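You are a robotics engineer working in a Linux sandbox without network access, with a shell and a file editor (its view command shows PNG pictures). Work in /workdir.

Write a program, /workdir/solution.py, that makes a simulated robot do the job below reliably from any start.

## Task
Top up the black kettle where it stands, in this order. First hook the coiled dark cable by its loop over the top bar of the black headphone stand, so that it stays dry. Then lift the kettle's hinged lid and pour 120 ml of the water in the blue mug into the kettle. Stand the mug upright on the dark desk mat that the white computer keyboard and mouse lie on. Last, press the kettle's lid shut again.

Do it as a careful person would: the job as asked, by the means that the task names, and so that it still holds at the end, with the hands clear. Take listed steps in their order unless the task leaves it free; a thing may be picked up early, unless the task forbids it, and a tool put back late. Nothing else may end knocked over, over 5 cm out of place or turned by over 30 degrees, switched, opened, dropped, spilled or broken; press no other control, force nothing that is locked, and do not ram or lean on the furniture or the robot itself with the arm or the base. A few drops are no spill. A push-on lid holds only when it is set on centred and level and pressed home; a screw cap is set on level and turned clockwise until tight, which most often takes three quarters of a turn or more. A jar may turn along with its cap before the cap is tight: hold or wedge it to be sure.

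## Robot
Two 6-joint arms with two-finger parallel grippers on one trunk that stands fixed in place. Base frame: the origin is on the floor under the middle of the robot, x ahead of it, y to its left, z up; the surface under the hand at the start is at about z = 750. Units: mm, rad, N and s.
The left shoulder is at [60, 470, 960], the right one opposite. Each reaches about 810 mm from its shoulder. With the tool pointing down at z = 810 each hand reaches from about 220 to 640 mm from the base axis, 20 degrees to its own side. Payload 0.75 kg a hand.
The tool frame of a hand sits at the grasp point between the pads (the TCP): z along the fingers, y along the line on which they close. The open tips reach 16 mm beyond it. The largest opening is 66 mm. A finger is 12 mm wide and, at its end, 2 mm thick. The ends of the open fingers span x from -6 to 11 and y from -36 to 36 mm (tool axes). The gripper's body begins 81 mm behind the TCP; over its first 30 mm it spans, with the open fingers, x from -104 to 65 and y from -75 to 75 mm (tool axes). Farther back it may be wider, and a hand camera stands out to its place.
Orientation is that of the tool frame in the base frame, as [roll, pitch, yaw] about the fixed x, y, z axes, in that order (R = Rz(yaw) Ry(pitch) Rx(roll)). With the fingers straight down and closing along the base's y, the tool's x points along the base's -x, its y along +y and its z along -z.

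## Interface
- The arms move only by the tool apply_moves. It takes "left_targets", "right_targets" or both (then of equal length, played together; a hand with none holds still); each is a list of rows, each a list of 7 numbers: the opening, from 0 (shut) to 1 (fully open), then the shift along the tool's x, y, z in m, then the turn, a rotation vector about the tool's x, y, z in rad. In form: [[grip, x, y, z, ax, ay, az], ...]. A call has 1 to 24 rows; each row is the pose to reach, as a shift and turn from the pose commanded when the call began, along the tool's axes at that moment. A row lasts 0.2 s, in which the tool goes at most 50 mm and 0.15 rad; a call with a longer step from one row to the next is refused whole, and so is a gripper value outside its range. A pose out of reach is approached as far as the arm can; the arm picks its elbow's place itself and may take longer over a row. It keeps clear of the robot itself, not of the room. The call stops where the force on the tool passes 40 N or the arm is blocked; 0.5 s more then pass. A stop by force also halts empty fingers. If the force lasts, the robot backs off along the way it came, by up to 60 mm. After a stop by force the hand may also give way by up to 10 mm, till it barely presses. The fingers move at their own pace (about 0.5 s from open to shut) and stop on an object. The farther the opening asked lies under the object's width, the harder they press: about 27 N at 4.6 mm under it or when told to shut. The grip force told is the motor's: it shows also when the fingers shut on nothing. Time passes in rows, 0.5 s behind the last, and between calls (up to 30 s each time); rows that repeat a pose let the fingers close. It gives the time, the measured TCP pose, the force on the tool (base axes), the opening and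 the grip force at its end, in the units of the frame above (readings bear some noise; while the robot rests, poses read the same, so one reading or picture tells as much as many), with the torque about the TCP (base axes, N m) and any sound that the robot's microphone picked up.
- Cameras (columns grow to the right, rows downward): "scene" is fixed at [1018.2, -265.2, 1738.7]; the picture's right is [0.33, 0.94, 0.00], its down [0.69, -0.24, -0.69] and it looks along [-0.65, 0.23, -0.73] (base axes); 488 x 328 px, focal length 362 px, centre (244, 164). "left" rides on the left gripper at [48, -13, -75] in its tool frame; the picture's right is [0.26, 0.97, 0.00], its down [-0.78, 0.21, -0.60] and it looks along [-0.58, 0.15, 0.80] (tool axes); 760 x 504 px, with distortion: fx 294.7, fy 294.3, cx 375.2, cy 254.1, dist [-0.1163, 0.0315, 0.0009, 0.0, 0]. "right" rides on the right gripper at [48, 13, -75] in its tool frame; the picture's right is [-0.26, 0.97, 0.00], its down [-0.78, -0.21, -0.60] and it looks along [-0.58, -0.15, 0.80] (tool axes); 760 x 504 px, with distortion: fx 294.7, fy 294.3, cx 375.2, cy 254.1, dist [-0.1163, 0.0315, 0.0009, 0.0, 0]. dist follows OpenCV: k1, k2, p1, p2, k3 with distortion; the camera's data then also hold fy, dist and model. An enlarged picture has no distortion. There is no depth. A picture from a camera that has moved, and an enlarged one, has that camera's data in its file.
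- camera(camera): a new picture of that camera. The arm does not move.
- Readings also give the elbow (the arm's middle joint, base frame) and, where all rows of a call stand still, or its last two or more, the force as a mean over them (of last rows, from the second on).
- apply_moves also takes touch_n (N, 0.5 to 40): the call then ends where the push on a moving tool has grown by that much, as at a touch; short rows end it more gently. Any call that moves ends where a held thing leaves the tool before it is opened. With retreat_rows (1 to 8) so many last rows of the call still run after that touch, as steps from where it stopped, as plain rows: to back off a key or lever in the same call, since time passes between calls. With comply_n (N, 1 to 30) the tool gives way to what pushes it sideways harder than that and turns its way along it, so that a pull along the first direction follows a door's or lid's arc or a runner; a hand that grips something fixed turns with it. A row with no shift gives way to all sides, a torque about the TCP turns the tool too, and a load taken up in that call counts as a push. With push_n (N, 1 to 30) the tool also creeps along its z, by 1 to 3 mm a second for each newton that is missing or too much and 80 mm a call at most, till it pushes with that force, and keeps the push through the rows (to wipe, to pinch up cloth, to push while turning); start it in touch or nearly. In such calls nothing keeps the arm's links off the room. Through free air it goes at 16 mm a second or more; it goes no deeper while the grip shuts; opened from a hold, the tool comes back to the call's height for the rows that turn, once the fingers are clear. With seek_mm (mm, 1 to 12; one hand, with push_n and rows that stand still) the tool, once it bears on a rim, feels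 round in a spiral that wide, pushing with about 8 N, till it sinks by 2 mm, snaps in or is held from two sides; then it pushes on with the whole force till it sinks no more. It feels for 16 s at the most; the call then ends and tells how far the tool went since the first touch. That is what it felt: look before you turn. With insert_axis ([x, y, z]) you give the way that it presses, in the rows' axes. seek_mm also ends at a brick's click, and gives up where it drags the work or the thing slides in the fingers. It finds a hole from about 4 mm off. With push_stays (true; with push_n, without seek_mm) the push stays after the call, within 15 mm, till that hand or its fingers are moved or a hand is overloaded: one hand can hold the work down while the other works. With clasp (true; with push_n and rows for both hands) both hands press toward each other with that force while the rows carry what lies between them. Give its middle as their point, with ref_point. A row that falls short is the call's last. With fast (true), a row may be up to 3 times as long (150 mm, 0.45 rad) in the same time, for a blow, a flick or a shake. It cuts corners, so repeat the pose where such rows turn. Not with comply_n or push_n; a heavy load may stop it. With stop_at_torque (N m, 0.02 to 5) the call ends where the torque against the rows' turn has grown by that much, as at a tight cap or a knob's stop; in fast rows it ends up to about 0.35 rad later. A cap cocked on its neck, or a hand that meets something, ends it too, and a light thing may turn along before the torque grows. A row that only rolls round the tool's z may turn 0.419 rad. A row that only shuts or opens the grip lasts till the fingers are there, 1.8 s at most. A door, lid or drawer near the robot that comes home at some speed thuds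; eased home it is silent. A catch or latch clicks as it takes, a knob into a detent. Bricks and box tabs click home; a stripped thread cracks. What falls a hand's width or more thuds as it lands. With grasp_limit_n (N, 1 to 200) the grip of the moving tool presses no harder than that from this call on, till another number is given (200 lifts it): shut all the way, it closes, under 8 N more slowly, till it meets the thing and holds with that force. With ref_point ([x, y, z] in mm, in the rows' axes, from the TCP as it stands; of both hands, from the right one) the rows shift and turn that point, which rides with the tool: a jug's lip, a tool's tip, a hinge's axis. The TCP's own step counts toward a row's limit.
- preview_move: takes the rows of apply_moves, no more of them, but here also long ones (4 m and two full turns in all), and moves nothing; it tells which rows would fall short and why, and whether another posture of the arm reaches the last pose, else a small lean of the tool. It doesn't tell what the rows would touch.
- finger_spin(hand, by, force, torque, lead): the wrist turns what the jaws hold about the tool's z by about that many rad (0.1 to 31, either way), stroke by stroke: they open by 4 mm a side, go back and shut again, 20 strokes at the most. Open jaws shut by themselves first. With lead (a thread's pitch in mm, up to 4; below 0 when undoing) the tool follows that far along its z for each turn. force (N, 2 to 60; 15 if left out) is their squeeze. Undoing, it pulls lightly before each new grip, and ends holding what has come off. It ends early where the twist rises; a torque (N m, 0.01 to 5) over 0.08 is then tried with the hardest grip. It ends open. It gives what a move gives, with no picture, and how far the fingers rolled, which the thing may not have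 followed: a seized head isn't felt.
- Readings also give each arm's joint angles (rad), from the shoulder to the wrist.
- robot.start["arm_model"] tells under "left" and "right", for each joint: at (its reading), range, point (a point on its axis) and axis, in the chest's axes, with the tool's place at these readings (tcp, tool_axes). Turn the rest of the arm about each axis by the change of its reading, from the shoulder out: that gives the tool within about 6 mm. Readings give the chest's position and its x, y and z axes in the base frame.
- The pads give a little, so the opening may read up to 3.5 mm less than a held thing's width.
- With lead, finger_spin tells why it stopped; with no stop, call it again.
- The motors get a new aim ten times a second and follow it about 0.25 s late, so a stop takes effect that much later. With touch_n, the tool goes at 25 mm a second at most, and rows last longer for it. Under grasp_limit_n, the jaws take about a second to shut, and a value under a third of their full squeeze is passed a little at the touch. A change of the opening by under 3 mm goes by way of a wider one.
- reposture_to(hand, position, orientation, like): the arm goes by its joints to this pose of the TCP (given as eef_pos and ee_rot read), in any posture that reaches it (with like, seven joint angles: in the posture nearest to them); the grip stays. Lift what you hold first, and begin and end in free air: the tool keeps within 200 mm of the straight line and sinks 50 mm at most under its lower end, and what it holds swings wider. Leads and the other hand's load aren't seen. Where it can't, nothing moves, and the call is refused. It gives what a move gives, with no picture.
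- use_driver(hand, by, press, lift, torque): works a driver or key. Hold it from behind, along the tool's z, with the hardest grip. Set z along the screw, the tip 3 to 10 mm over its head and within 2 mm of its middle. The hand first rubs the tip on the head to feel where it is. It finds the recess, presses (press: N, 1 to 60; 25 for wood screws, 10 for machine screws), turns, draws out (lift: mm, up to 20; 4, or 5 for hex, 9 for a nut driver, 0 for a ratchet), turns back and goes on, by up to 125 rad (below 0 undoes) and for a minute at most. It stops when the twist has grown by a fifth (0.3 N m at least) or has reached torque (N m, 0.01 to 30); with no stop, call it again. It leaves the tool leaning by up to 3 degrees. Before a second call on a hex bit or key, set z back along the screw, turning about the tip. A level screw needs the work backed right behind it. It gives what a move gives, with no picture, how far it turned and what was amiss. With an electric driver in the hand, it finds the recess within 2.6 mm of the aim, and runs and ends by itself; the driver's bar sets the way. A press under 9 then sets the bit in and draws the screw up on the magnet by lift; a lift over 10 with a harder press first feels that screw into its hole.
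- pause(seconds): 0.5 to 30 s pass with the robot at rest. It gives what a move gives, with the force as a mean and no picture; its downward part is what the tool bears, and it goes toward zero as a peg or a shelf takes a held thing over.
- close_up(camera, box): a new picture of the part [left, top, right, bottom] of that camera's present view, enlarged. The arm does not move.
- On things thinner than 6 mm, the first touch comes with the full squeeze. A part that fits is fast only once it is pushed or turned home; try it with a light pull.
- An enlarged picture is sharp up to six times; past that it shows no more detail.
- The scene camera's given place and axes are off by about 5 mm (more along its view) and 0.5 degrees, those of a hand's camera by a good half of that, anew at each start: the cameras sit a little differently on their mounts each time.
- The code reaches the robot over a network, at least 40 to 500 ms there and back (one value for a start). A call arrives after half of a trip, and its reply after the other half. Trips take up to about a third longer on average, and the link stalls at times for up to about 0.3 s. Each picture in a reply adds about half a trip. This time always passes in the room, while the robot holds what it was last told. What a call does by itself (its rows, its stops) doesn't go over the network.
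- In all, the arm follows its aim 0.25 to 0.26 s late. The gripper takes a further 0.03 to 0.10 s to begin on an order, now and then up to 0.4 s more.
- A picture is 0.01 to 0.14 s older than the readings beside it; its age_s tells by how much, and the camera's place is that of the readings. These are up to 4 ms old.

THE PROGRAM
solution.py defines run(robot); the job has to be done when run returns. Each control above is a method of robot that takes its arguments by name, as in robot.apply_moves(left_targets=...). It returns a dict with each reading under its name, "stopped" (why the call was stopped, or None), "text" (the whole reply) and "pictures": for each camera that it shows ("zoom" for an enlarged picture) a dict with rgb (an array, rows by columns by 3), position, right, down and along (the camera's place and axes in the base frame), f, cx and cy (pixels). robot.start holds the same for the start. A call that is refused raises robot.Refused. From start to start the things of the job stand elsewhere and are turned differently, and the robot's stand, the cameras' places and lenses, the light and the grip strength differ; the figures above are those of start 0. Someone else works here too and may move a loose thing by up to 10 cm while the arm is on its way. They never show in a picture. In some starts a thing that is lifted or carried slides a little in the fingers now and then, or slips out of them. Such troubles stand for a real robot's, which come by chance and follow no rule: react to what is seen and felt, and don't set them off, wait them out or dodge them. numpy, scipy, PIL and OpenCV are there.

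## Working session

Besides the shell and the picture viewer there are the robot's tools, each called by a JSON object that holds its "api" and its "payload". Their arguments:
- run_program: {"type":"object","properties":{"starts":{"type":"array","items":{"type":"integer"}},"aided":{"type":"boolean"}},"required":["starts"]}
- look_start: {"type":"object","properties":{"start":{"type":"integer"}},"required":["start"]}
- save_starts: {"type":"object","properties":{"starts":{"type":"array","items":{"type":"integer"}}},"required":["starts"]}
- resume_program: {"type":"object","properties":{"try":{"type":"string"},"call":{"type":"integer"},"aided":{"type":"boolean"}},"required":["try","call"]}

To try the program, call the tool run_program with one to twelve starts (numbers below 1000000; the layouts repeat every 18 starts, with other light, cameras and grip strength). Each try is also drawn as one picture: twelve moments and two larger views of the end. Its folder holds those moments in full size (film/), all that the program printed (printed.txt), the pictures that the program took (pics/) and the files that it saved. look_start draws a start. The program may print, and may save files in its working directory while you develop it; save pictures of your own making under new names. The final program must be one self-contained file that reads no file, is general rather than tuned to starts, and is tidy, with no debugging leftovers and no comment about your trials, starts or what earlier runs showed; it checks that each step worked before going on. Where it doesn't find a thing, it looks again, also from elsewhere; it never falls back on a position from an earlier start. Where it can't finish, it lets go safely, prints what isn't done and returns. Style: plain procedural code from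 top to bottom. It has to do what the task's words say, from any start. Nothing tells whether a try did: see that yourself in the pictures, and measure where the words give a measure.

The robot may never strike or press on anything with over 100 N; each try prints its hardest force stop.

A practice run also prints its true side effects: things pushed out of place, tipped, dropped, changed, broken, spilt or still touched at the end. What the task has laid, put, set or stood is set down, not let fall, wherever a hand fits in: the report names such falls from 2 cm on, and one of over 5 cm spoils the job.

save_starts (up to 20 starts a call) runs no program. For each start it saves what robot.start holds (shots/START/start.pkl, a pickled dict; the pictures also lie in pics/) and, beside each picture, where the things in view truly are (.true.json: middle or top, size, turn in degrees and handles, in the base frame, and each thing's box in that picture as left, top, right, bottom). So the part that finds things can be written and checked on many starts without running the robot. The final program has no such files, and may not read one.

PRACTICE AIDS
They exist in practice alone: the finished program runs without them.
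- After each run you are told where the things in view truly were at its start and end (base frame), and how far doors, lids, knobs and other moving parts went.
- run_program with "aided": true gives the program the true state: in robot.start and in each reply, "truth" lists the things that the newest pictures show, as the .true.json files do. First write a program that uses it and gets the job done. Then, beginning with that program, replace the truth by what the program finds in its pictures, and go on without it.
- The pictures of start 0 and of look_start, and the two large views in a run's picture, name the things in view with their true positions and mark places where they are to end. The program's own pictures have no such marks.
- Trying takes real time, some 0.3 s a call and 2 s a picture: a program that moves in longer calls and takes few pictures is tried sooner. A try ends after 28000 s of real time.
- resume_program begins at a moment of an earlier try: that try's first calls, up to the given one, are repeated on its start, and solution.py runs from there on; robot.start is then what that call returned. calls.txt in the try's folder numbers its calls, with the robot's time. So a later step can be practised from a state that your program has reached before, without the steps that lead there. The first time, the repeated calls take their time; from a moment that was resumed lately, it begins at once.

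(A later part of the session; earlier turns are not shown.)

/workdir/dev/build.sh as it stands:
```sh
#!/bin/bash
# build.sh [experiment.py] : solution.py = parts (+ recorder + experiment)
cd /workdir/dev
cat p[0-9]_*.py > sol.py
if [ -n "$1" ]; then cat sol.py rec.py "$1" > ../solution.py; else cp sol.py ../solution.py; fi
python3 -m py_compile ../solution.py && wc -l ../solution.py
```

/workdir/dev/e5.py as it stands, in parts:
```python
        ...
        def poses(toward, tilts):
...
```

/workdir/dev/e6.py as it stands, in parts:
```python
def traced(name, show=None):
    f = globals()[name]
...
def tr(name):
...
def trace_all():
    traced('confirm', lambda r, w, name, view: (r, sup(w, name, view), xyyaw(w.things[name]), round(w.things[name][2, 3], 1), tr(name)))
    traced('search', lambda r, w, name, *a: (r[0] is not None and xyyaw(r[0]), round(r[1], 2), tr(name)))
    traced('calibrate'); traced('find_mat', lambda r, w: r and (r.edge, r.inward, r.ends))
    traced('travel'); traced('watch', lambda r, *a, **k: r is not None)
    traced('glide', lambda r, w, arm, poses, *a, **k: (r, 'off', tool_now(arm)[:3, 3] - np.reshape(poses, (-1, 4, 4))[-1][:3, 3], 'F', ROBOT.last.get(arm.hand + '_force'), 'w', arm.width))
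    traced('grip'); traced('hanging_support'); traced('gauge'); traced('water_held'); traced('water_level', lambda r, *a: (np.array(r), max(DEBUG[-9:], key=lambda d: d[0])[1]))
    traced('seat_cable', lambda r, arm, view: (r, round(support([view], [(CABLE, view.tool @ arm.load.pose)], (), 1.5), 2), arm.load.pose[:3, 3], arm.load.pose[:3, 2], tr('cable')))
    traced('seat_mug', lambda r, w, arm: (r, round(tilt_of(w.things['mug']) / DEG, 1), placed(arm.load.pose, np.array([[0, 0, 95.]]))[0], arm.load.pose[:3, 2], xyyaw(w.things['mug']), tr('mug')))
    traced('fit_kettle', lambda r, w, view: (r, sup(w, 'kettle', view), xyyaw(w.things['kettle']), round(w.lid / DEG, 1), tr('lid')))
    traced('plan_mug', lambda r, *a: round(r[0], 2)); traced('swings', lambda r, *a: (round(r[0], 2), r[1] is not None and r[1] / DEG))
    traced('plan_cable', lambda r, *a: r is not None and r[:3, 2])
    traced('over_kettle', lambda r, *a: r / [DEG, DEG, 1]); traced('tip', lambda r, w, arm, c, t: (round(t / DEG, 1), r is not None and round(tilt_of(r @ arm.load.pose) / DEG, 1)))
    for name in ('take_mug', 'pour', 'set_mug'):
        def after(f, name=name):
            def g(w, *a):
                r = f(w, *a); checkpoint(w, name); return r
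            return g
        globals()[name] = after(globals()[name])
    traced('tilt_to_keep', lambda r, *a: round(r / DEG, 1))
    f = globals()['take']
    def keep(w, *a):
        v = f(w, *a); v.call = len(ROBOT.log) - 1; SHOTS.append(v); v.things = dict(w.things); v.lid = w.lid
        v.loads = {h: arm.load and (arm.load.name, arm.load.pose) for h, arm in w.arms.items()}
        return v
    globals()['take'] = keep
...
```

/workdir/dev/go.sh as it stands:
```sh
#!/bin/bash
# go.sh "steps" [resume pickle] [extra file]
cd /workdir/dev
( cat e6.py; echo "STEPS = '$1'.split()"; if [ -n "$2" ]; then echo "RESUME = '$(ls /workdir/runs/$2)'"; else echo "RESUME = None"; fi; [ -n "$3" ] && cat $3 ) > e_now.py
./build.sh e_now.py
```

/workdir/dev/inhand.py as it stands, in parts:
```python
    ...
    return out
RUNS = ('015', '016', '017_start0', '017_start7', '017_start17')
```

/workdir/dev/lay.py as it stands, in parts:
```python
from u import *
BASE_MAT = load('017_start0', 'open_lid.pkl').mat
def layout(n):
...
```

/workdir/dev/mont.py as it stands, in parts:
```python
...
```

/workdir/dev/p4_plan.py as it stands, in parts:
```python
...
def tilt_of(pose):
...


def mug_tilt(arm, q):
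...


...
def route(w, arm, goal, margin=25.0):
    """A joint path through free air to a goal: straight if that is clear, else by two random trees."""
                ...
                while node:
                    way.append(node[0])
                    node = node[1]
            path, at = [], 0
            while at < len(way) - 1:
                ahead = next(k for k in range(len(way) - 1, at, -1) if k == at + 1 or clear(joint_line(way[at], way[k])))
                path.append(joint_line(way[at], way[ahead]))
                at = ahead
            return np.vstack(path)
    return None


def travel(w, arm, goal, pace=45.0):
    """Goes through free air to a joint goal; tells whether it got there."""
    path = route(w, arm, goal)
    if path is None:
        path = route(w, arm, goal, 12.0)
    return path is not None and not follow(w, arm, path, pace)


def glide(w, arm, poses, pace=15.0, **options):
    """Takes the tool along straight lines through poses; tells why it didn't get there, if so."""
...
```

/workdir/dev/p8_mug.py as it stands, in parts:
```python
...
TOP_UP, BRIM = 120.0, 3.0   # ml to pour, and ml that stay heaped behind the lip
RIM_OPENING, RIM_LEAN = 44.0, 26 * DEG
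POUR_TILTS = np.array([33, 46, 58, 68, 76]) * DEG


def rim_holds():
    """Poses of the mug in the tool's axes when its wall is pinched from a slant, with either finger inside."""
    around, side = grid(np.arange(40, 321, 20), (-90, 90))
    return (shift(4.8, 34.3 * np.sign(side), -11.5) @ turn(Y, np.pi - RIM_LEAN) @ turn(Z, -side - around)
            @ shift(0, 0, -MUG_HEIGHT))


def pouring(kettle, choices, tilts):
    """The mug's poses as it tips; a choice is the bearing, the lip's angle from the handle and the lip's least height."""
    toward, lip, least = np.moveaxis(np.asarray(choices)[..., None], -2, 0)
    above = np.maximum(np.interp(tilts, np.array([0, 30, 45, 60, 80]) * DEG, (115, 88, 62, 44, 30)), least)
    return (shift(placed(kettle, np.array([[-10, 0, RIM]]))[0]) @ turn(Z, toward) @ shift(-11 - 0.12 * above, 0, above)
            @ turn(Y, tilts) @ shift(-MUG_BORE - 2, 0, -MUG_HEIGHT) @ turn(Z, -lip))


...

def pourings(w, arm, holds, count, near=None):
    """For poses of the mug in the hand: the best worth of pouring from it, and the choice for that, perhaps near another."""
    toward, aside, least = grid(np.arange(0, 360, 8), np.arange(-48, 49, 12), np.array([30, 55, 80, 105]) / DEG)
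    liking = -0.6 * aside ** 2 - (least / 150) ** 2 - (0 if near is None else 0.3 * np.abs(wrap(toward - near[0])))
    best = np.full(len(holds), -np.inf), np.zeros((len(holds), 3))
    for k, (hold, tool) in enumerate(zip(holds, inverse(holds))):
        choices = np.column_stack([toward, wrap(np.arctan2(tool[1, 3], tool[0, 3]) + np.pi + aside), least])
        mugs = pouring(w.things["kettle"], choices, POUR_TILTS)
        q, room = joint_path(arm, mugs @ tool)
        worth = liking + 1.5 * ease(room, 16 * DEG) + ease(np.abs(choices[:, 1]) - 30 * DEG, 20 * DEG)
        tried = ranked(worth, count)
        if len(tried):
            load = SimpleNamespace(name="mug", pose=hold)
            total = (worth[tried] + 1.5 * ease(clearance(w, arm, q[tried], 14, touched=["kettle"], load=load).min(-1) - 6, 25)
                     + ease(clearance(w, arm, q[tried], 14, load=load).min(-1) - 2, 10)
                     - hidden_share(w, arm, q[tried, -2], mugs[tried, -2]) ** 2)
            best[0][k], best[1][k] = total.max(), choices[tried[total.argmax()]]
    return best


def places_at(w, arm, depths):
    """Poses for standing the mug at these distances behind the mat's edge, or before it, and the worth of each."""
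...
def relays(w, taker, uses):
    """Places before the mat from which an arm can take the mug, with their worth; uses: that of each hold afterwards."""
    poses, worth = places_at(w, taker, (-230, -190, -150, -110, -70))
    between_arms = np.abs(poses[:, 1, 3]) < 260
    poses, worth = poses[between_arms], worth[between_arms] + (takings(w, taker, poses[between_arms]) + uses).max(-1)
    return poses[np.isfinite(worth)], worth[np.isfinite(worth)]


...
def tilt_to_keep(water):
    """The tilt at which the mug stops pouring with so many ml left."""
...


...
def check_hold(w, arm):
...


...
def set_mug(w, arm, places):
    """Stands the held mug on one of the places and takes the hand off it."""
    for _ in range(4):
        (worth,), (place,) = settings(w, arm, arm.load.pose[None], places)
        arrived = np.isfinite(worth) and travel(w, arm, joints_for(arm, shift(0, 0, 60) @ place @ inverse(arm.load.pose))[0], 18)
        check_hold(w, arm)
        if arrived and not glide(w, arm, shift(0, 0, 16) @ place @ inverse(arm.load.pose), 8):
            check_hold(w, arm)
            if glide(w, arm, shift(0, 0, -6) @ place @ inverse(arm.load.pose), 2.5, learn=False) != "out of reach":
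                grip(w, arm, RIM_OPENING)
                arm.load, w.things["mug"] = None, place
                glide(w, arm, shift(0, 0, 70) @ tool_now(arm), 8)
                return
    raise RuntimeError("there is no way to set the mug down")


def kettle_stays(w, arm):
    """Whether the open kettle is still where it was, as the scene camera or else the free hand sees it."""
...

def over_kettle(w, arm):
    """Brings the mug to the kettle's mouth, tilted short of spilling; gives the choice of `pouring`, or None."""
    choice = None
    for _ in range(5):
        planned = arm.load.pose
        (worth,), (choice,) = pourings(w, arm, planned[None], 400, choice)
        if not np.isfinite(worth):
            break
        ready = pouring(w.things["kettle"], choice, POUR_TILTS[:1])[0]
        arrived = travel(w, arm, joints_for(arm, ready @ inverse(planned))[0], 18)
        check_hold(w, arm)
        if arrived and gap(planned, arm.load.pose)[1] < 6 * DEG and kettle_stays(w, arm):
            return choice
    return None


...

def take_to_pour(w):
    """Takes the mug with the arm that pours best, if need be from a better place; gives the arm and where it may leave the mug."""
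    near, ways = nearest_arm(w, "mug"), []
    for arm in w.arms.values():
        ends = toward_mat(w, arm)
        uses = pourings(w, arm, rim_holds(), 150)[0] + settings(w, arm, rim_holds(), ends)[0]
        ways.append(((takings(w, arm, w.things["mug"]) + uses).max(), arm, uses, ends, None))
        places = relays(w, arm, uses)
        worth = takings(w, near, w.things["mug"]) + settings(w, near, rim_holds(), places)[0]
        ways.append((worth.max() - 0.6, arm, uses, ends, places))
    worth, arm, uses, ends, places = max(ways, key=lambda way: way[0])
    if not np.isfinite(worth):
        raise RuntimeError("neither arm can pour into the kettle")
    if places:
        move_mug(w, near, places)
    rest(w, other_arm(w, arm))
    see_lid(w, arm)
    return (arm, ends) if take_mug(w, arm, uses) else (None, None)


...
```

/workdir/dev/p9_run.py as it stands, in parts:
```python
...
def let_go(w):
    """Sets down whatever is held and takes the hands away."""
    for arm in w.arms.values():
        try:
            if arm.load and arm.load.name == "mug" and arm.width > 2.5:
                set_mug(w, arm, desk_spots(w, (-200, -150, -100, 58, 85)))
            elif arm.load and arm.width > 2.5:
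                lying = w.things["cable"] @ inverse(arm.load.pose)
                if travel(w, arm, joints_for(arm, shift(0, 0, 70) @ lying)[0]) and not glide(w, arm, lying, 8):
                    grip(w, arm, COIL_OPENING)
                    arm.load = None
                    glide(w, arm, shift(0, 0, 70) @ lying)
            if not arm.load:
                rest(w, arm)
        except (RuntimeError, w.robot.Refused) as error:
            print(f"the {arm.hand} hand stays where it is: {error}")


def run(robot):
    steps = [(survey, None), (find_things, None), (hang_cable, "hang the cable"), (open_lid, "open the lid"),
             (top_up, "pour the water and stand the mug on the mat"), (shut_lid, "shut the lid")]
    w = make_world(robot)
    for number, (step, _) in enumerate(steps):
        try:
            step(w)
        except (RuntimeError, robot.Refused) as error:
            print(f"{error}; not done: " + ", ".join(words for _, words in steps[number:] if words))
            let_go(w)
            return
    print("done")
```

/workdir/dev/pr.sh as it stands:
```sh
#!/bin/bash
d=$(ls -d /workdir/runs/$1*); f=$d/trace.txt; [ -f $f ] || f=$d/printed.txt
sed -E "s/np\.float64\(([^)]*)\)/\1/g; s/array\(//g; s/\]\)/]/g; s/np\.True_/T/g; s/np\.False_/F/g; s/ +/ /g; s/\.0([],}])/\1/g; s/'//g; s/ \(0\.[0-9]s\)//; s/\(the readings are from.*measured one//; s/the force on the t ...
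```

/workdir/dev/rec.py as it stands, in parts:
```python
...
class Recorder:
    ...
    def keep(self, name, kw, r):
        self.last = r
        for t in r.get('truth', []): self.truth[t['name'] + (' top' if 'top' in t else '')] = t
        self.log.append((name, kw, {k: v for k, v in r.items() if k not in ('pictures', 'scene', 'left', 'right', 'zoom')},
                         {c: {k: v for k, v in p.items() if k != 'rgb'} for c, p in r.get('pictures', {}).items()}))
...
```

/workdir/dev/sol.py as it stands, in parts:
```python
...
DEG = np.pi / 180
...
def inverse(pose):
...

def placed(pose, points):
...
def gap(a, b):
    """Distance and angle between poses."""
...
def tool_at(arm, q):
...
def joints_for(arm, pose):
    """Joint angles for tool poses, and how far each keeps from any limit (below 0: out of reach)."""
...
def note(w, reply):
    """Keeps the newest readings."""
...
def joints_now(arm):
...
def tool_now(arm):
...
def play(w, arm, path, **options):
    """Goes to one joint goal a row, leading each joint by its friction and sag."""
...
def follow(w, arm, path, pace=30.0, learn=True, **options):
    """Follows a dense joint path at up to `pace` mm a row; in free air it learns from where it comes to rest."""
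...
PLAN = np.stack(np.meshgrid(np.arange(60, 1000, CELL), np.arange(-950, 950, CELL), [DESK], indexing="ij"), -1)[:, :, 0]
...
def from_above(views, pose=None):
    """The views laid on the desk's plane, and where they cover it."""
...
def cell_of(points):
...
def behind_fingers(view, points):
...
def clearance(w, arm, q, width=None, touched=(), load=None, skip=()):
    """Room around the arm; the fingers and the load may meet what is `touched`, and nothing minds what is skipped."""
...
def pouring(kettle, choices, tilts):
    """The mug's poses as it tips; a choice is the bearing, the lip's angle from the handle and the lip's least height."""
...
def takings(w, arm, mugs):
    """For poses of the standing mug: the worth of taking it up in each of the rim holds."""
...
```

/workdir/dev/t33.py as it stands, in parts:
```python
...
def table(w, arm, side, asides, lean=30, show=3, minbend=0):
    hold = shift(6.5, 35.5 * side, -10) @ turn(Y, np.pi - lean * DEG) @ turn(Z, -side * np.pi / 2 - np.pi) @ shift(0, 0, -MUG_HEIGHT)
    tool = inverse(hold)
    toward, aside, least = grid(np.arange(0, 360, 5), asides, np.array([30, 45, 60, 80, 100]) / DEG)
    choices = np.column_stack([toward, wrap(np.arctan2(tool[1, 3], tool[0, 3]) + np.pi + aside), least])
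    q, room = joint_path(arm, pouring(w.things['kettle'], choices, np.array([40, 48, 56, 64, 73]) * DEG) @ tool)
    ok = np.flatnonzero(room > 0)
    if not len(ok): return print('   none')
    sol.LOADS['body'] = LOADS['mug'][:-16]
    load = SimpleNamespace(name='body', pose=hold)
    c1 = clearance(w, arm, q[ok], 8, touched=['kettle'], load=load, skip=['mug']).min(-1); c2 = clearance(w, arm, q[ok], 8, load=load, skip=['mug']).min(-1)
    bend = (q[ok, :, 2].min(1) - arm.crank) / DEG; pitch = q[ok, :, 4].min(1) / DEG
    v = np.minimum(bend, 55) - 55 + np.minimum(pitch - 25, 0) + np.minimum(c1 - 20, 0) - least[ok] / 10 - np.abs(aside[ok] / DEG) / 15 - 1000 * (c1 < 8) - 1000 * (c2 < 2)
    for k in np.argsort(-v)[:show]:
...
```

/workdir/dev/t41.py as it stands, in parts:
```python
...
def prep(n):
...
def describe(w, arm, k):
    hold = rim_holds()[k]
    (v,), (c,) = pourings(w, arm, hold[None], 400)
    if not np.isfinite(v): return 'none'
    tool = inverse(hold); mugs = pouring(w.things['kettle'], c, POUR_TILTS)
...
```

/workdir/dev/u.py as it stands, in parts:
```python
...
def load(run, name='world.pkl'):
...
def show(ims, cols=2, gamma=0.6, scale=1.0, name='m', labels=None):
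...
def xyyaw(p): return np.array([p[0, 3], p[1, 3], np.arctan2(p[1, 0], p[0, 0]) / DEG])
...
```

```bash
cd /workdir/dev && cat > t45.py <<'EOF'
from u import *
ims = []
for run in ('017_start17', '017_start0'):
    w = load(run, 'open_lid.pkl')
    maps = []
    for v in w.views:
        if v.camera != 'scene':
            im, seen = from_above([v]); seen &= ~behind_fingers(v, PLAN.reshape(-1, 3)).reshape(seen.shape)
            maps.append(np.ma.array(im, mask=np.repeat(~seen[..., None], 3, -1)))
    im = np.ma.median(np.ma.stack(maps), 0).filled(0).astype(np.uint8).copy()
    for d in (-300, -260, -230, 0):
        for y in range(-600, 700, 20):
            i, j = cell_of(w.mat.edge + d * w.mat.inward + y * np.cross(Z, w.mat.inward)); im[i, j] = (0, 255, 0)
    ims.append(im[:380, 150:-100][::-1, ::-1])
show(ims, 1, 0.6, 1.5)
EOF
python3 t45.py
```

```text
(no output)
```

View /workdir/pics/m.png

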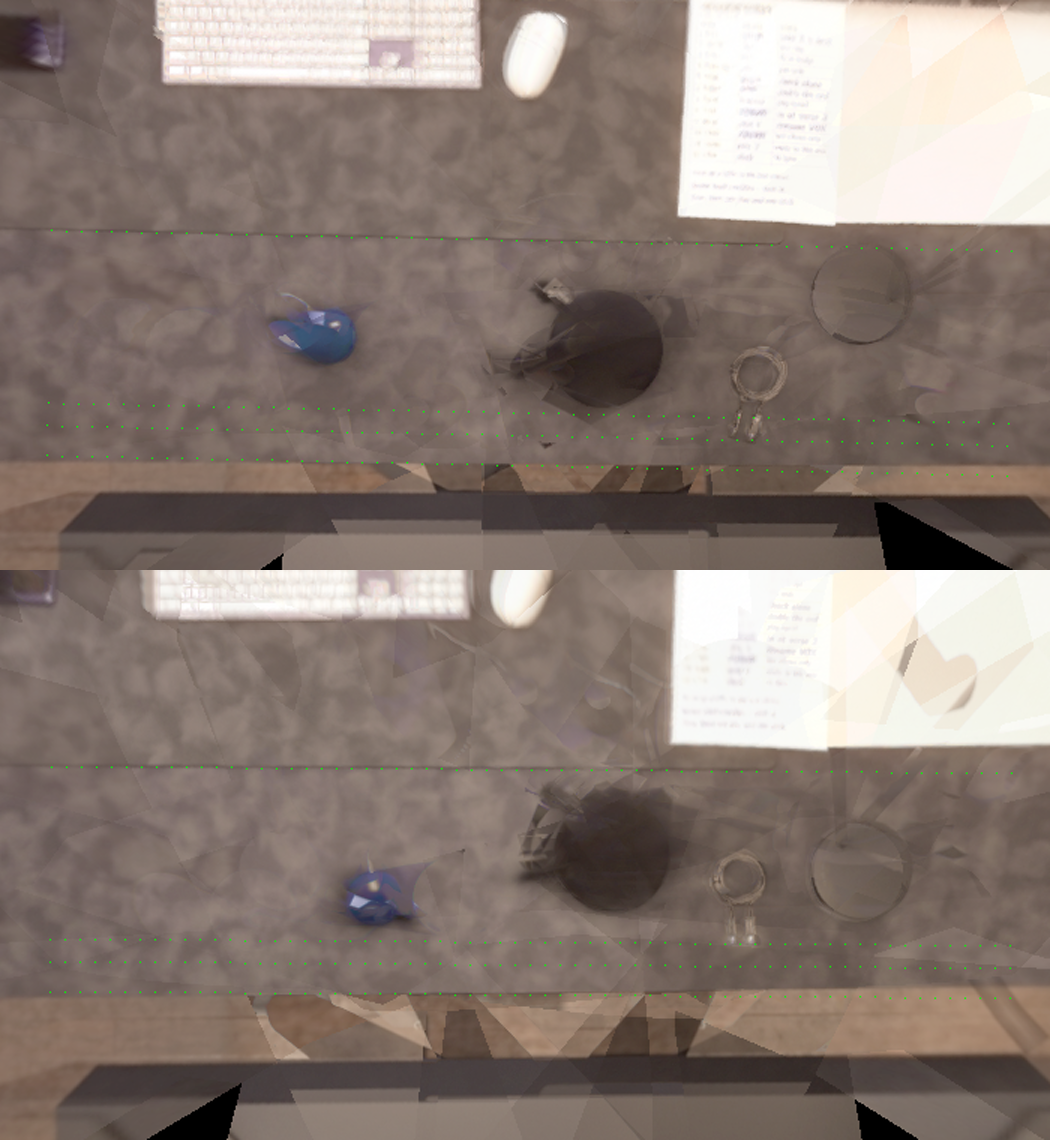

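```bash
cd /workdir/dev && python3 - <<'EOF'
s = open('p8_mug.py').read()
s = s.replace("RIM_OPENING, RIM_LEAN = 44.0, 26 * DEG\nPOUR_TILTS = np.array([33, 46, 58, 68, 76]) * DEG", "RIM_OPENING = 44.0\nPOUR_TILTS = np.array([40, 49, 58, 66, 74]) * DEG")
s = s.replace("def rim_holds():", "def rim_holds(lean=28 * DEG):").replace("np.pi - RIM_LEAN", "np.pi - lean")
s = s.replace("(-230, -190, -150, -110, -70)", "(-242, -215, -185, -150, -110, -70)").replace("np.abs(poses[:, 1, 3]) < 260", "np.abs(poses[:, 1, 3]) < 200")
s = s.replace("uses = pourings(w, arm, rim_holds(), 150)[0]", "uses = pourings(w, arm, rim_holds(21 * DEG), 150)[0]")
open('p8_mug.py', 'w').write(s)
s = open('t41.py').read()
s = s.replace("hold = rim_holds()[k]", "hold = rim_holds(21 * DEG)[k]").replace("pourings(w, arm, rim_holds(), 150)", "pourings(w, arm, rim_holds(21 * DEG), 150)")
open('t41.py', 'w').write(s)
EOF
./build.sh; (python3 t41.py 0 1 2 3 4 5 6 7 8 > /tmp/a.txt &  python3 t41.py 9 10 11 12 13 14 15 16 17 > /tmp/b.txt; wait); cat /tmp/a.txt /tmp/b.txt
```

```text
1814 ../solution.py
0 [-inf, -inf, -inf, -2.1] right [310.  62.] -> [310.  62.] v -0.50 side -1 tow 168 aside 36 least 30 bend 75 pitch 42 room 19 clr 21 hid 0.00 13s
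1 [-inf, -inf, -inf, -2.0] right [287.  12.] -> [317.  41.] v -0.64 side 1 tow 208 aside -36 least 30 bend 55 pitch 48 room 13 clr 20 hid 0.00 16s
2 [-0.6, -1.2, -inf, -3.2] left direct -> [650. 429.] v -0.59 side 1 tow 208 aside -24 least 30 bend 52 pitch 72 room 10 clr 22 hid 0.00 13s
3 [-0.5, -1.1, -inf, -4.2] left direct -> [650. 479.] v -0.46 side -1 tow 64 aside 36 least 30 bend 63 pitch 43 room 14 clr 23 hid 0.00 14s
4 [-0.8, -1.4, -inf, -2.7] left direct -> [600. 359.] v -0.80 side 1 tow 184 aside -36 least 30 bend 50 pitch 45 room 8 clr 23 hid 0.00 14s
5 [-2.5, -3.1, -inf, -5.1] left direct -> [650. 409.] v -2.55 side 1 tow 128 aside -48 least 105 bend 44 pitch 24 room 3 clr 24 hid 0.75 10s
6 [-0.5, -1.1, -inf, -5.0] left direct -> [601. 579.] v -0.53 side 1 tow 120 aside -36 least 30 bend 53 pitch 33 room 11 clr 26 hid 0.25 11s
7 [-1.8, -2.4, -inf, -5.6] left direct -> [650. 409.] v -1.85 side -1 tow 72 aside 36 least 80 bend 49 pitch 45 room 7 clr 12 hid 0.00 10s
8 [-2.3, -2.8, -inf, -3.0] left direct -> [650. 419.] v -2.25 side 1 tow 176 aside -48 least 30 bend 41 pitch 35 room 1 clr 17 hid 0.00 11s
9 [-0.2, -0.8, -inf, -4.3] left direct -> [601. 589.] v -0.19 side 1 tow 200 aside -24 least 30 bend 76 pitch 55 room 17 clr 27 hid 0.00 13s
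10 [-1.7, -2.3, -inf, -4.6] left direct -> [601. 539.] v -1.74 side -1 tow 56 aside 36 least 105 bend 53 pitch 54 room 10 clr 18 hid 0.62 15s
11 [-1.1, -1.7, -1.0, -1.6] right direct -> [ 559. -110.] v -0.59 side 1 tow 216 aside 0 least 105 bend 55 pitch 52 room 12 clr 28 hid 0.00 14s
12 [-1.0, -1.6, -inf, -1.7] left direct -> [600. 459.] v -1.00 side -1 tow 112 aside 36 least 30 bend 47 pitch 24 room 6 clr 24 hid 0.00 15s
13 [-0.2, -0.8, -inf, -inf] left direct -> [650. 409.] v -0.25 side -1 tow 48 aside 24 least 55 bend 70 pitch 56 room 16 clr 29 hid 0.00 14s
14 [-0.5, -1.1, -inf, -4.8] left direct -> [601. 589.] v -0.46 side 1 tow 120 aside -36 least 30 bend 55 pitch 36 room 12 clr 24 hid 0.00 12s
15 [-0.3, -0.9, -inf, -3.4] left direct -> [600. 439.] v -0.29 side 1 tow 192 aside -36 least 30 bend 63 pitch 49 room 20 clr 29 hid 0.00 12s
16 [-0.2, -1.5, -inf, -4.4] left direct -> [601. 589.] v -0.17 side 1 tow 120 aside -12 least 55 bend 60 pitch 41 room 16 clr 29 hid 0.00 12s
17 [-2.5, -3.1, -inf, -3.5] left direct -> [600. 479.] v -2.49 side 1 tow 192 aside -24 least 80 bend 43 pitch 61 room 2 clr 11 hid 0.00 10s
```

```bash
cd /workdir/dev && cat > t46.py <<'EOF'
from t41 import *
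for n in map(int, sys.argv[1:]):
    w = prep(n); print('layout', n, xyyaw(w.things['kettle']).round())
    arm = w.arms['left']
    for tilts in ([40, 49, 58, 66, 74], [44, 51, 58, 66, 73], [48, 54, 60, 66, 73]):
        sol.POUR_TILTS = np.array(tilts) * DEG
        H = rim_holds(21 * DEG)
        p, C = pourings(w, arm, H, 150); t = takings(w, arm, w.things['mug'])
        k = (p + t).argmax(); c = C[k]
        mugs = pouring(w.things['kettle'], c, sol.POUR_TILTS); q, room = joints_for(arm, mugs @ inverse(H[k]))
        load = SimpleNamespace(name='mug', pose=H[k])
        print('  ', tilts[0], round(p[k], 2), 'side', np.sign(H[k][1, 3]), (c / [DEG, DEG, 1]).round(), 'bend', ((q[:, 2] - arm.crank) / DEG).round(), 'pitch', (q[:, 4] / DEG).round(), 'room', (room / DEG).round(), 'clr', clearance(w, arm, q, 14, touched=['kettle'], load=load).round(), clearance(w, arm, q, 14, load=load).round(), flush=True)
EOF
(python3 t46.py 5 7 8 > /tmp/a.txt &  python3 t46.py 10 12 17 > /tmp/b.txt; wait); cat /tmp/a.txt /tmp/b.txt
```

```text
layout 5 [415.   6. 177.]
   40 -2.55 side 1.0 [128. 173. 105.] bend [44. 56. 64. 71. 76.] pitch [42. 30. 24. 24. 31.] room [ 3. 13. 10. 10. 17.] clr [49. 42. 35. 30. 24.] [44. 42. 35. 30. 24.]
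   44 -1.96 side 1.0 [128. 173. 105.] bend [50. 58. 64. 71. 75.] pitch [37. 28. 24. 24. 30.] room [ 8. 14. 10. 10. 16.] clr [46. 40. 35. 30. 25.] [46. 40. 35. 30. 25.]
   48 -1.72 side 1.0 [128. -63.  55.] bend [51. 59. 65. 70. 76.] pitch [39. 33. 29. 29. 32.] room [ 9. 16. 15. 15. 18.] clr [26. 21. 18. 16. 14.] [19. 21. 18. 16. 14.]
layout 7 [443.   1. 174.]
   40 -1.85 side -1.0 [  72. -105.   80.] bend [49. 56. 62. 66. 70.] pitch [49. 46. 45. 47. 52.] room [ 7. 13. 18. 22. 25.] clr [12. 13. 13. 14. 12.] [12. 13. 13. 14. 12.]
   44 -1.56 side -1.0 [  72. -105.   80.] bend [52. 57. 62. 66. 69.] pitch [47. 45. 45. 47. 51.] room [10. 15. 18. 22. 24.] clr [12. 13. 13. 14. 12.] [12. 13. 13. 14. 12.]
   48 -1.28 side -1.0 [ 72. 175. 105.] bend [51. 55. 59. 63. 66.] pitch [49. 47. 46. 47. 50.] room [ 9. 13. 16. 19. 22.] clr [21. 22. 24. 25. 22.] [21. 22. 24. 25. 22.]
layout 8 [470. -40. -90.]
   40 -2.25 side 1.0 [176.  53.  30.] bend [41. 53. 61. 66. 69.] pitch [44. 36. 35. 39. 46.] room [ 1. 11. 17. 21. 24.] clr [17. 17. 17. 17. 18.] [13. 15. 15. 17. 18.]
   44 -1.45 side 1.0 [184.  73.  30.] bend [45. 52. 57. 62. 65.] pitch [47. 45. 45. 48. 53.] room [ 4. 10. 14. 18. 21.] clr [24. 23. 24. 24. 23.] [16. 16. 16. 18. 20.]
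   48 -1.03 side 1.0 [184.  73.  30.] bend [49. 54. 59. 62. 65.] pitch [46. 45. 46. 48. 53.] room [ 7. 12. 15. 18. 21.] clr [23. 23. 24. 24. 23.] [15. 16. 15. 18. 20.]
layout 10 [352. -31. 159.]
   40 -1.74 side -1.0 [ 56. 175. 105.] bend [53. 58. 63. 67. 71.] pitch [56. 54. 54. 56. 59.] room [10. 15. 19. 23. 25.] clr [18. 20. 22. 24. 21.] [18. 20. 22. 24. 21.]
   44 -1.55 side -1.0 [ 56. 175. 105.] bend [55. 59. 63. 67. 70.] pitch [55. 54. 54. 56. 59.] room [13. 16. 19. 23. 25.] clr [19. 21. 22. 24. 22.] [19. 21. 22. 24. 22.]
   48 -1.43 side -1.0 [ 56. 175. 105.] bend [58. 61. 64. 67. 70.] pitch [54. 54. 55. 56. 59.] room [15. 18. 20. 23. 25.] clr [20. 21. 23. 24. 22.] [20. 21. 23. 24. 22.]
layout 12 [307. -60.  45.]
   40 -1.0 side -1.0 [112. -65.  30.] bend [47. 61. 71. 78. 83.] pitch [42. 29. 24. 27. 36.] room [ 6. 15. 10. 13. 22.] clr [38. 28. 24. 24. 24.] [17. 17. 17. 19. 21.]
   44 -0.65 side -1.0 [112. 135.  30.] bend [54. 63. 71. 78. 82.] pitch [35. 27. 24. 27. 34.] room [12. 13. 10. 13. 20.] clr [32. 27. 24. 24. 24.] [17. 17. 17. 19. 21.]
   48 -0.37 side -1.0 [120. 175.  30.] bend [54. 62. 68. 73. 78.] pitch [39. 34. 33. 35. 41.] room [12. 18. 19. 21. 22.] clr [33. 30. 30. 30. 30.] [16. 17. 16. 19. 20.]
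layout 17 [354. -54. 106.]
   40 -2.49 side 1.0 [ 192. -103.   80.] bend [43. 48. 52. 56. 59.] pitch [63. 61. 61. 62. 65.] room [ 2.  6. 10. 13. 16.] clr [22. 19. 16. 14. 11.] [20. 19. 16. 14. 11.]
   44 -2.16 side 1.0 [ 192. -123.   80.] bend [45. 49. 52. 56. 58.] pitch [62. 61. 61. 62. 65.] room [ 4.  7. 10. 13. 15.] clr [21. 18. 16. 14. 11.] [21. 18. 16. 14. 11.]
   48 -1.92 side 1.0 [ 192. -123.   80.] bend [47. 50. 53. 56. 58.] pitch [61. 61. 61. 62. 65.] room [ 6.  9. 11. 13. 15.] clr [19. 17. 16. 14. 11.] [19. 17. 16. 14. 11.]
```

```bash
cd /workdir/dev && python3 - <<'EOF'
s = open('p8_mug.py').read()
s = s.replace("POUR_TILTS = np.array([40, 49, 58, 66, 74]) * DEG\n", "")
s = s.replace("def pourings(w, arm, holds, count, near=None):", "def pourings(w, arm, holds, tilts, count, near=None):").replace('choices, POUR_TILTS)', 'choices, tilts)')
a = s.index('def over_kettle'); b = s.index('def take_to_pour')
s = s[:a] + '''def over_kettle(w, arm, tilts):
    """Brings the mug to the kettle's mouth at the first tilt, in legs, as it may shift; gives the choice of `pouring`, or None."""
    choice = None
    for _ in range(7):
        planned = arm.load.pose
        (worth,), (choice,) = pourings(w, arm, planned[None], tilts, 400, choice)
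        goal = joints_for(arm, pouring(w.things["kettle"], choice, tilts)[0] @ inverse(planned))[0]
        path = route(w, arm, goal) if np.isfinite(worth) else None
        if path is None:
            return None
        steep = mug_tilt(arm, path) > max(tilt_of(w.things["mug"]) + 18 * DEG, 27 * DEG)
        stopped = follow(w, arm, path[:steep.argmax()] if steep.any() else path, 18 if tilt_of(w.things["mug"]) < 20 * DEG else 10)
        check_hold(w, arm)
        if kettle_stays(w, arm) and not stopped and not steep.any() and gap(planned, arm.load.pose)[1] < 5 * DEG:
            return choice
    return None


def pour(w, arm, tilts):
    """Tips the held mug over the kettle from the first tilt to the last: briskly, as a slow stream would cling to its side."""
    def joints_at(steps):
        return joints_for(arm, pouring(w.things["kettle"], choice, steps) @ inverse(arm.load.pose))[0]
    choice, tilt = over_kettle(w, arm, tilts), tilts[0]
    if choice is None or glide(w, arm, tool_at(arm, joints_at(tilts[:1])), 5):
        return
    note(w, w.robot.pause(seconds=1.5))
    for aim in tilts[-1] - np.array([7, 2, 0.3, 0, 0]) * DEG:
        if aim > tilt + 0.5 * DEG:
            path = joints_at(np.linspace(tilt, aim, int((aim - tilt) / (8 * DEG)) + 2)[1:])
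            if play(w, arm, path):
                break
            note(w, w.robot.pause(seconds=1))
            arm.bias += 0.7 * (joints_now(arm) - path[-1]) * (np.abs(arm.lean) > 0.9)
            check_hold(w, arm)
            tilt = tilt_of(w.things["mug"])
    play(w, arm, joints_at(np.linspace(tilt_of(tool_now(arm) @ arm.load.pose), tilts[0], 5)[1:]))


''' + s[b:]
s = s.replace("def take_to_pour(w):", "def take_to_pour(w, tilts):").replace("rim_holds(21 * DEG), 150)", "rim_holds(22 * DEG), tilts, 150)")
s = s.replace('''    for _ in range(4):
        arm, ends = take_to_pour(w)
        if arm:
            pour(w, arm, full - TOP_UP)
''', '''    tilts = np.linspace(min(tilt_to_keep(full) - 6 * DEG, 42 * DEG), tilt_to_keep(full - TOP_UP), 5)
    for _ in range(4):
        arm, ends = take_to_pour(w, tilts)
        if arm:
            pour(w, arm, tilts)
''')
open('p8_mug.py', 'w').write(s)

s = open('p4_plan.py').read()
s = s.replace('''            return np.vstack(path)
    return None
''', '''            return np.vstack(path)
    return route(w, arm, goal, margin / 2) if margin > 20 else None
''').replace('''    if path is None:
        path = route(w, arm, goal, 12.0)
''', '')
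open('p4_plan.py', 'w').write(s)

s = open('p9_run.py').read()
s = s.replace("set_mug(w, arm, desk_spots(w, (-200, -150, -100, 58, 85)))", "set_mug(w, arm, places_at(w, arm, (-200, -150, -100, 58, 85)))")
s = s.replace('''(top_up, "pour the water and stand the mug on the mat"), (shut_lid''', '''(top_up, "pour the water"), (mug_to_mat, "stand the mug on the mat"), (shut_lid''')
open('p9_run.py', 'w').write(s)

s = open('e6.py').read()
s = s.replace(" traced('water_held'); traced('water_level', lambda r, *a: (np.array(r), max(DEBUG[-9:], key=lambda d: d[0])[1]))", " traced('water_level', lambda r, *a: np.array(r))\n    traced('fit_mug', lambda r, view, *a: (view.camera, round(view.f), round(tilt_of(r[0]) / DEG, 1), np.array(r[1:])))")
s = s.replace("traced('plan_mug', lambda r, *a: round(r[0], 2)); ", "traced('pourings', lambda r, *a: (round(r[0].max(), 2), r[1][r[0].argmax()] / [DEG, DEG, 1])); traced('settings', lambda r, *a: (round(r[0].max(), 2), xyyaw(r[1][r[0].argmax()]))); ")
s = s.replace("traced('over_kettle', lambda r, *a: r / [DEG, DEG, 1]); traced('tip', lambda r, w, arm, c, t: (round(t / DEG, 1), r is not None and round(tilt_of(r @ arm.load.pose) / DEG, 1)))", "traced('over_kettle', lambda r, *a: r is not None)")
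s = s.replace("placed(arm.load.pose, np.array([[0, 0, 95.]]))[0], arm.load.pose[:3, 2], xyyaw(w.things['mug']), tr('mug')))", "placed(arm.load.pose, np.array([[0, 0, 95.]]))[0].round(), arm.load.pose[:3, 2], 'w', arm.width, 'bend', round((arm.motors[2] - arm.crank) / DEG), 'F', round(np.linalg.norm(ROBOT.last[arm.hand + '_force'])), tr('mug')))")
open('e6.py', 'w').write(s)
EOF
grep -h CHECKPOINT ../runs/017_start*/printed.txt; ./go.sh "top_up mug_to_mat shut_lid" "017_start17/open_lid.pkl"
```

```text
CHECKPOINT find_things call 41
CHECKPOINT hang_cable call 64
CHECKPOINT open_lid call 82
CHECKPOINT take_mug call 95
CHECKPOINT set_mug call 106
CHECKPOINT take_mug call 124
CHECKPOINT fail call 136
CHECKPOINT find_things call 41
CHECKPOINT hang_cable call 60
CHECKPOINT open_lid call 79
CHECKPOINT take_mug call 95
CHECKPOINT pour call 111
CHECKPOINT set_mug call 125
CHECKPOINT top_up call 130
CHECKPOINT shut_lid call 158
CHECKPOINT find_things call 42
CHECKPOINT hang_cable call 69
CHECKPOINT open_lid call 86
CHECKPOINT take_mug call 101
CHECKPOINT pour call 132
CHECKPOINT fail call 132
1913 ../solution.py
```

{"api": "resume_program", "payload": {"try": "017_start17", "call": 79, "aided": true}}

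```text
start 17: the program ran to its end; ended at 251 s after 15 calls; force stops 0; side effects: mug blue is still touched; picture: runs/018_start17/film.png
truly, at the start (base frame, mm): coiled cable middle [302.0, -253.0, 757.0], turned 167.0 degrees; headphone stand top [428.0, -384.0, 1020.0], turned 170.0 degrees; kettle lid middle [353.0, -51.0, 949.0], turned to -0.0 degrees (shut 0.0, open 82.0); mug middle [375.0, 329.0, 797.0], turned 71.0 degrees; kettle middle [345.0, -24.0, 848.0], turned 106.0 degrees; desk mat middle [666.0, 305.0, 751.0], turned -91.0 degrees; kettle switch middle [432.0, 26.0, 772.0], turned to -0.0 degrees (shut 0.0, open 14.0)
truly, at the end (base frame, mm): coiled cable middle [429.0, -378.0, 976.0], turned -147.0 degrees; headphone stand top [428.0, -384.0, 1020.0], turned 170.0 degrees; kettle lid middle [339.0, -3.0, 1006.0], turned to 81.7 degrees (shut 0.0, open 82.0); mug middle [371.0, 333.0, 810.0], turned 76.0 degrees; kettle middle [345.0, -24.0, 848.0], turned 106.0 degrees; desk mat middle [666.0, 305.0, 751.0], turned -91.0 degrees; kettle switch middle [432.0, 26.0, 772.0], turned to 0.0 degrees (shut 0.0, open 14.0); menu key middle [709.0, 293.0, 759.0], slid to -0.0 (shut 0.0, open 2.0); right alt key middle [710.0, 321.0, 759.0], slid to -0.0 (shut 0.0, open 2.0); right ctrl key middle [709.0, 266.0, 759.0], slid to -0.0 (shut 0.0, open 2.0); arrow left key middle [709.0, 239.0, 759.0], slid to -0.0 (shut 0.0, open 2.0); arrow down key middle [709.0, 220.0, 759.0], slid to -0.0 (shut 0.0, open 2.0); space key middle [710.0, 393.0, 759.0], slid to -0.0 (shut 0.0, open 2.0); slash key middle [728.0, 312.0, 760.0], slid to -0.0 (shut 0.0, open 2.0); point key middle [728.0, 330.0, 760.0], slid to -0.0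 (shut 0.0, open 2.0); right shift key middle [728.0, 277.0, 760.0], slid to -0.0 (shut 0.0, open 2.0)
truly, parts that move: kettle lid turns from 0 (shut) to 82 (open) degrees: -0 at the start, -0 to 81.7 on the way, 81.7 at the end; kettle switch turns from 0 (shut) to 14 (open) degrees: -0 at the start, -0 to -0 on the way, 0 at the end; right alt key slides from 0 (shut) to 2 (open) mm: -0 at the start, -0 to -0 on the way, -0 at the end; menu key slides from 0 (shut) to 2 (open) mm: -0 at the start, -0 to -0 on the way, -0 at the end; space key slides from 0 (shut) to 2 (open) mm: -0 at the start, -0 to -0 on the way, -0 at the end; right ctrl key slides from 0 (shut) to 2 (open) mm: -0 at the start, -0 to -0 on the way, -0 at the end; alt key slides from 0 (shut) to 2 (open) mm: -0 at the start, -0 to -0 on the way, -0 at the end; arrow left key slides from 0 (shut) to 2 (open) mm: -0 at the start, -0 to -0 on the way, -0 at the end
KeyError: 'left_force'
```

```bash
cd /workdir/dev && sed -i "s/        self.last = r$/        self.last = {**getattr(self, 'last', {}), **r}/" rec.py && ./go.sh "top_up mug_to_mat shut_lid" "017_start17/open_lid.pkl"
```

```text
1913 ../solution.py
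```

{"api": "resume_program", "payload": {"try": "017_start17", "call": 79, "aided": true}}

```text
start 17: the program crashed; ended at 215 s after 0 calls; force stops 0; side effects: none; picture: runs/019_start17/film.png
truly, at the start (base frame, mm): coiled cable middle [302.0, -253.0, 757.0], turned 167.0 degrees; headphone stand top [428.0, -384.0, 1020.0], turned 170.0 degrees; kettle lid middle [353.0, -51.0, 949.0], turned to -0.0 degrees (shut 0.0, open 82.0); mug middle [375.0, 329.0, 797.0], turned 71.0 degrees; kettle middle [345.0, -24.0, 848.0], turned 106.0 degrees; desk mat middle [666.0, 305.0, 751.0], turned -91.0 degrees; kettle switch middle [432.0, 26.0, 772.0], turned to -0.0 degrees (shut 0.0, open 14.0)
truly, at the end (base frame, mm): coiled cable middle [429.0, -378.0, 976.0], turned -147.0 degrees; headphone stand top [428.0, -384.0, 1020.0], turned 170.0 degrees; kettle lid middle [339.0, -3.0, 1006.0], turned to 81.7 degrees (shut 0.0, open 82.0); mug middle [375.0, 329.0, 797.0], turned 71.0 degrees; kettle middle [345.0, -24.0, 848.0], turned 106.0 degrees; desk mat middle [666.0, 305.0, 751.0], turned -91.0 degrees; headphone stand middle [426.0, -393.0, 890.0], turned 170.0 degrees
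truly, parts that move: kettle lid turns from 0 (shut) to 82 (open) degrees: -0 at the start, -0 to 81.7 on the way, 81.7 at the end; kettle switch turns from 0 (shut) to 14 (open) degrees: -0 at the start, -0 to -0 on the way, -0 at the end
Traceback (most recent call last):
  File "solution.py", line 1897, in run
    robot = ROBOT = Recorder(robot)
                    ~~~~~~~~^^^^^^^
  File "solution.py", line 1819, in __init__
    self.keep('start', {}, robot.start)
    ~~~~~~~~~^^^^^^^^^^^^^^^^^^^^^^^^^^
  File "solution.py", line 1821, in keep
    self.last = {**getattr(self, 'last', {}), **r}
                ^^^^^^^^^^^^^^^^^^^^^^^^^^^^^^^^^^
TypeError: 'function' object is not a mapping
```

```bash
cd /workdir/dev && ./pr.sh 019_start17
```

```text
Traceback (most recent call last):
 File "solution.py" line 1897 in run
 robot = ROBOT = Recorder(robot)
 ~~~~~~~~^^^^^^^
 File "solution.py" line 1819 in __init__
 self.keep(start {} robot.start)
 ~~~~~~~~~^^^^^^^^^^^^^^^^^^^^^^^^^^
 File "solution.py" line 1821 in keep
 self.last = {**getattr(self last {}) **r}
 ^^^^^^^^^^^^^^^^^^^^^^^^^^^^^^^^^^
TypeError: function object is not a mapping
```

```bash
cd /workdir/dev && sed -i "s/getattr(self, 'last', {})/self.__dict__.get('last', {})/" rec.py && ./go.sh "top_up mug_to_mat shut_lid" "017_start17/open_lid.pkl"
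```

```text
1913 ../solution.py
```

{"api": "resume_program", "payload": {"try": "017_start17", "call": 79, "aided": true}}

```text
start 17: the program ran to its end; ended at 424 s after 89 calls; force stops 0; side effects: spilled 11 ml or g; something was spilt; picture: runs/020_start17/film.png
truly, at the start (base frame, mm): coiled cable middle [302.0, -253.0, 757.0], turned 167.0 degrees; headphone stand top [428.0, -384.0, 1020.0], turned 170.0 degrees; kettle lid middle [353.0, -51.0, 949.0], turned to -0.0 degrees (shut 0.0, open 82.0); mug middle [375.0, 329.0, 797.0], turned 71.0 degrees; kettle middle [345.0, -24.0, 848.0], turned 106.0 degrees; desk mat middle [666.0, 305.0, 751.0], turned -91.0 degrees; kettle switch middle [432.0, 26.0, 772.0], turned to -0.0 degrees (shut 0.0, open 14.0)
truly, at the end (base frame, mm): coiled cable middle [429.0, -378.0, 976.0], turned -147.0 degrees; headphone stand top [428.0, -384.0, 1020.0], turned 170.0 degrees; kettle lid middle [347.0, -53.0, 949.0], turned to -0.0 degrees (shut 0.0, open 82.0); mug middle [614.0, 321.0, 800.0], turned -23.0 degrees; kettle middle [342.0, -26.0, 848.0], turned 101.0 degrees; desk mat middle [666.0, 305.0, 751.0], turned -91.0 degrees; kettle switch middle [433.0, 16.0, 772.0], turned to 0.0 degrees (shut 0.0, open 14.0); headphone stand middle [426.0, -393.0, 890.0], turned 170.0 degrees
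truly, parts that move: kettle lid turns from 0 (shut) to 82 (open) degrees: -0 at the start, -0 to 82 on the way, -0 at the end; kettle switch turns from 0 (shut) to 14 (open) degrees: -0 at the start, -0 to -0 on the way, 0 at the end; menu key slides from 0 (shut) to 2 (open) mm: -0 at the start, -0 to -0 on the way, -0 at the end; right ctrl key slides from 0 (shut) to 2 (open) mm: -0 at the start, -0 to -0 on the way, -0 at the end; right alt key slides from 0 (shut) to 2 (open) mm: -0 at the start, -0 to -0 on the way, -0 at the end; arrow left key slides from 0 (shut) to 2 (open) mm: -0 at the start, -0 to -0 on the way, -0 at the end; arrow down key slides from 0 (shut) to 2 (open) mm: -0 at the start, -0 to -0 on the way, -0 at the end; space key slides from 0 (shut) to 2 (open) mm: -0 at the start, -0 to -0 on the way, -0 at the end
poured 132 ml
```

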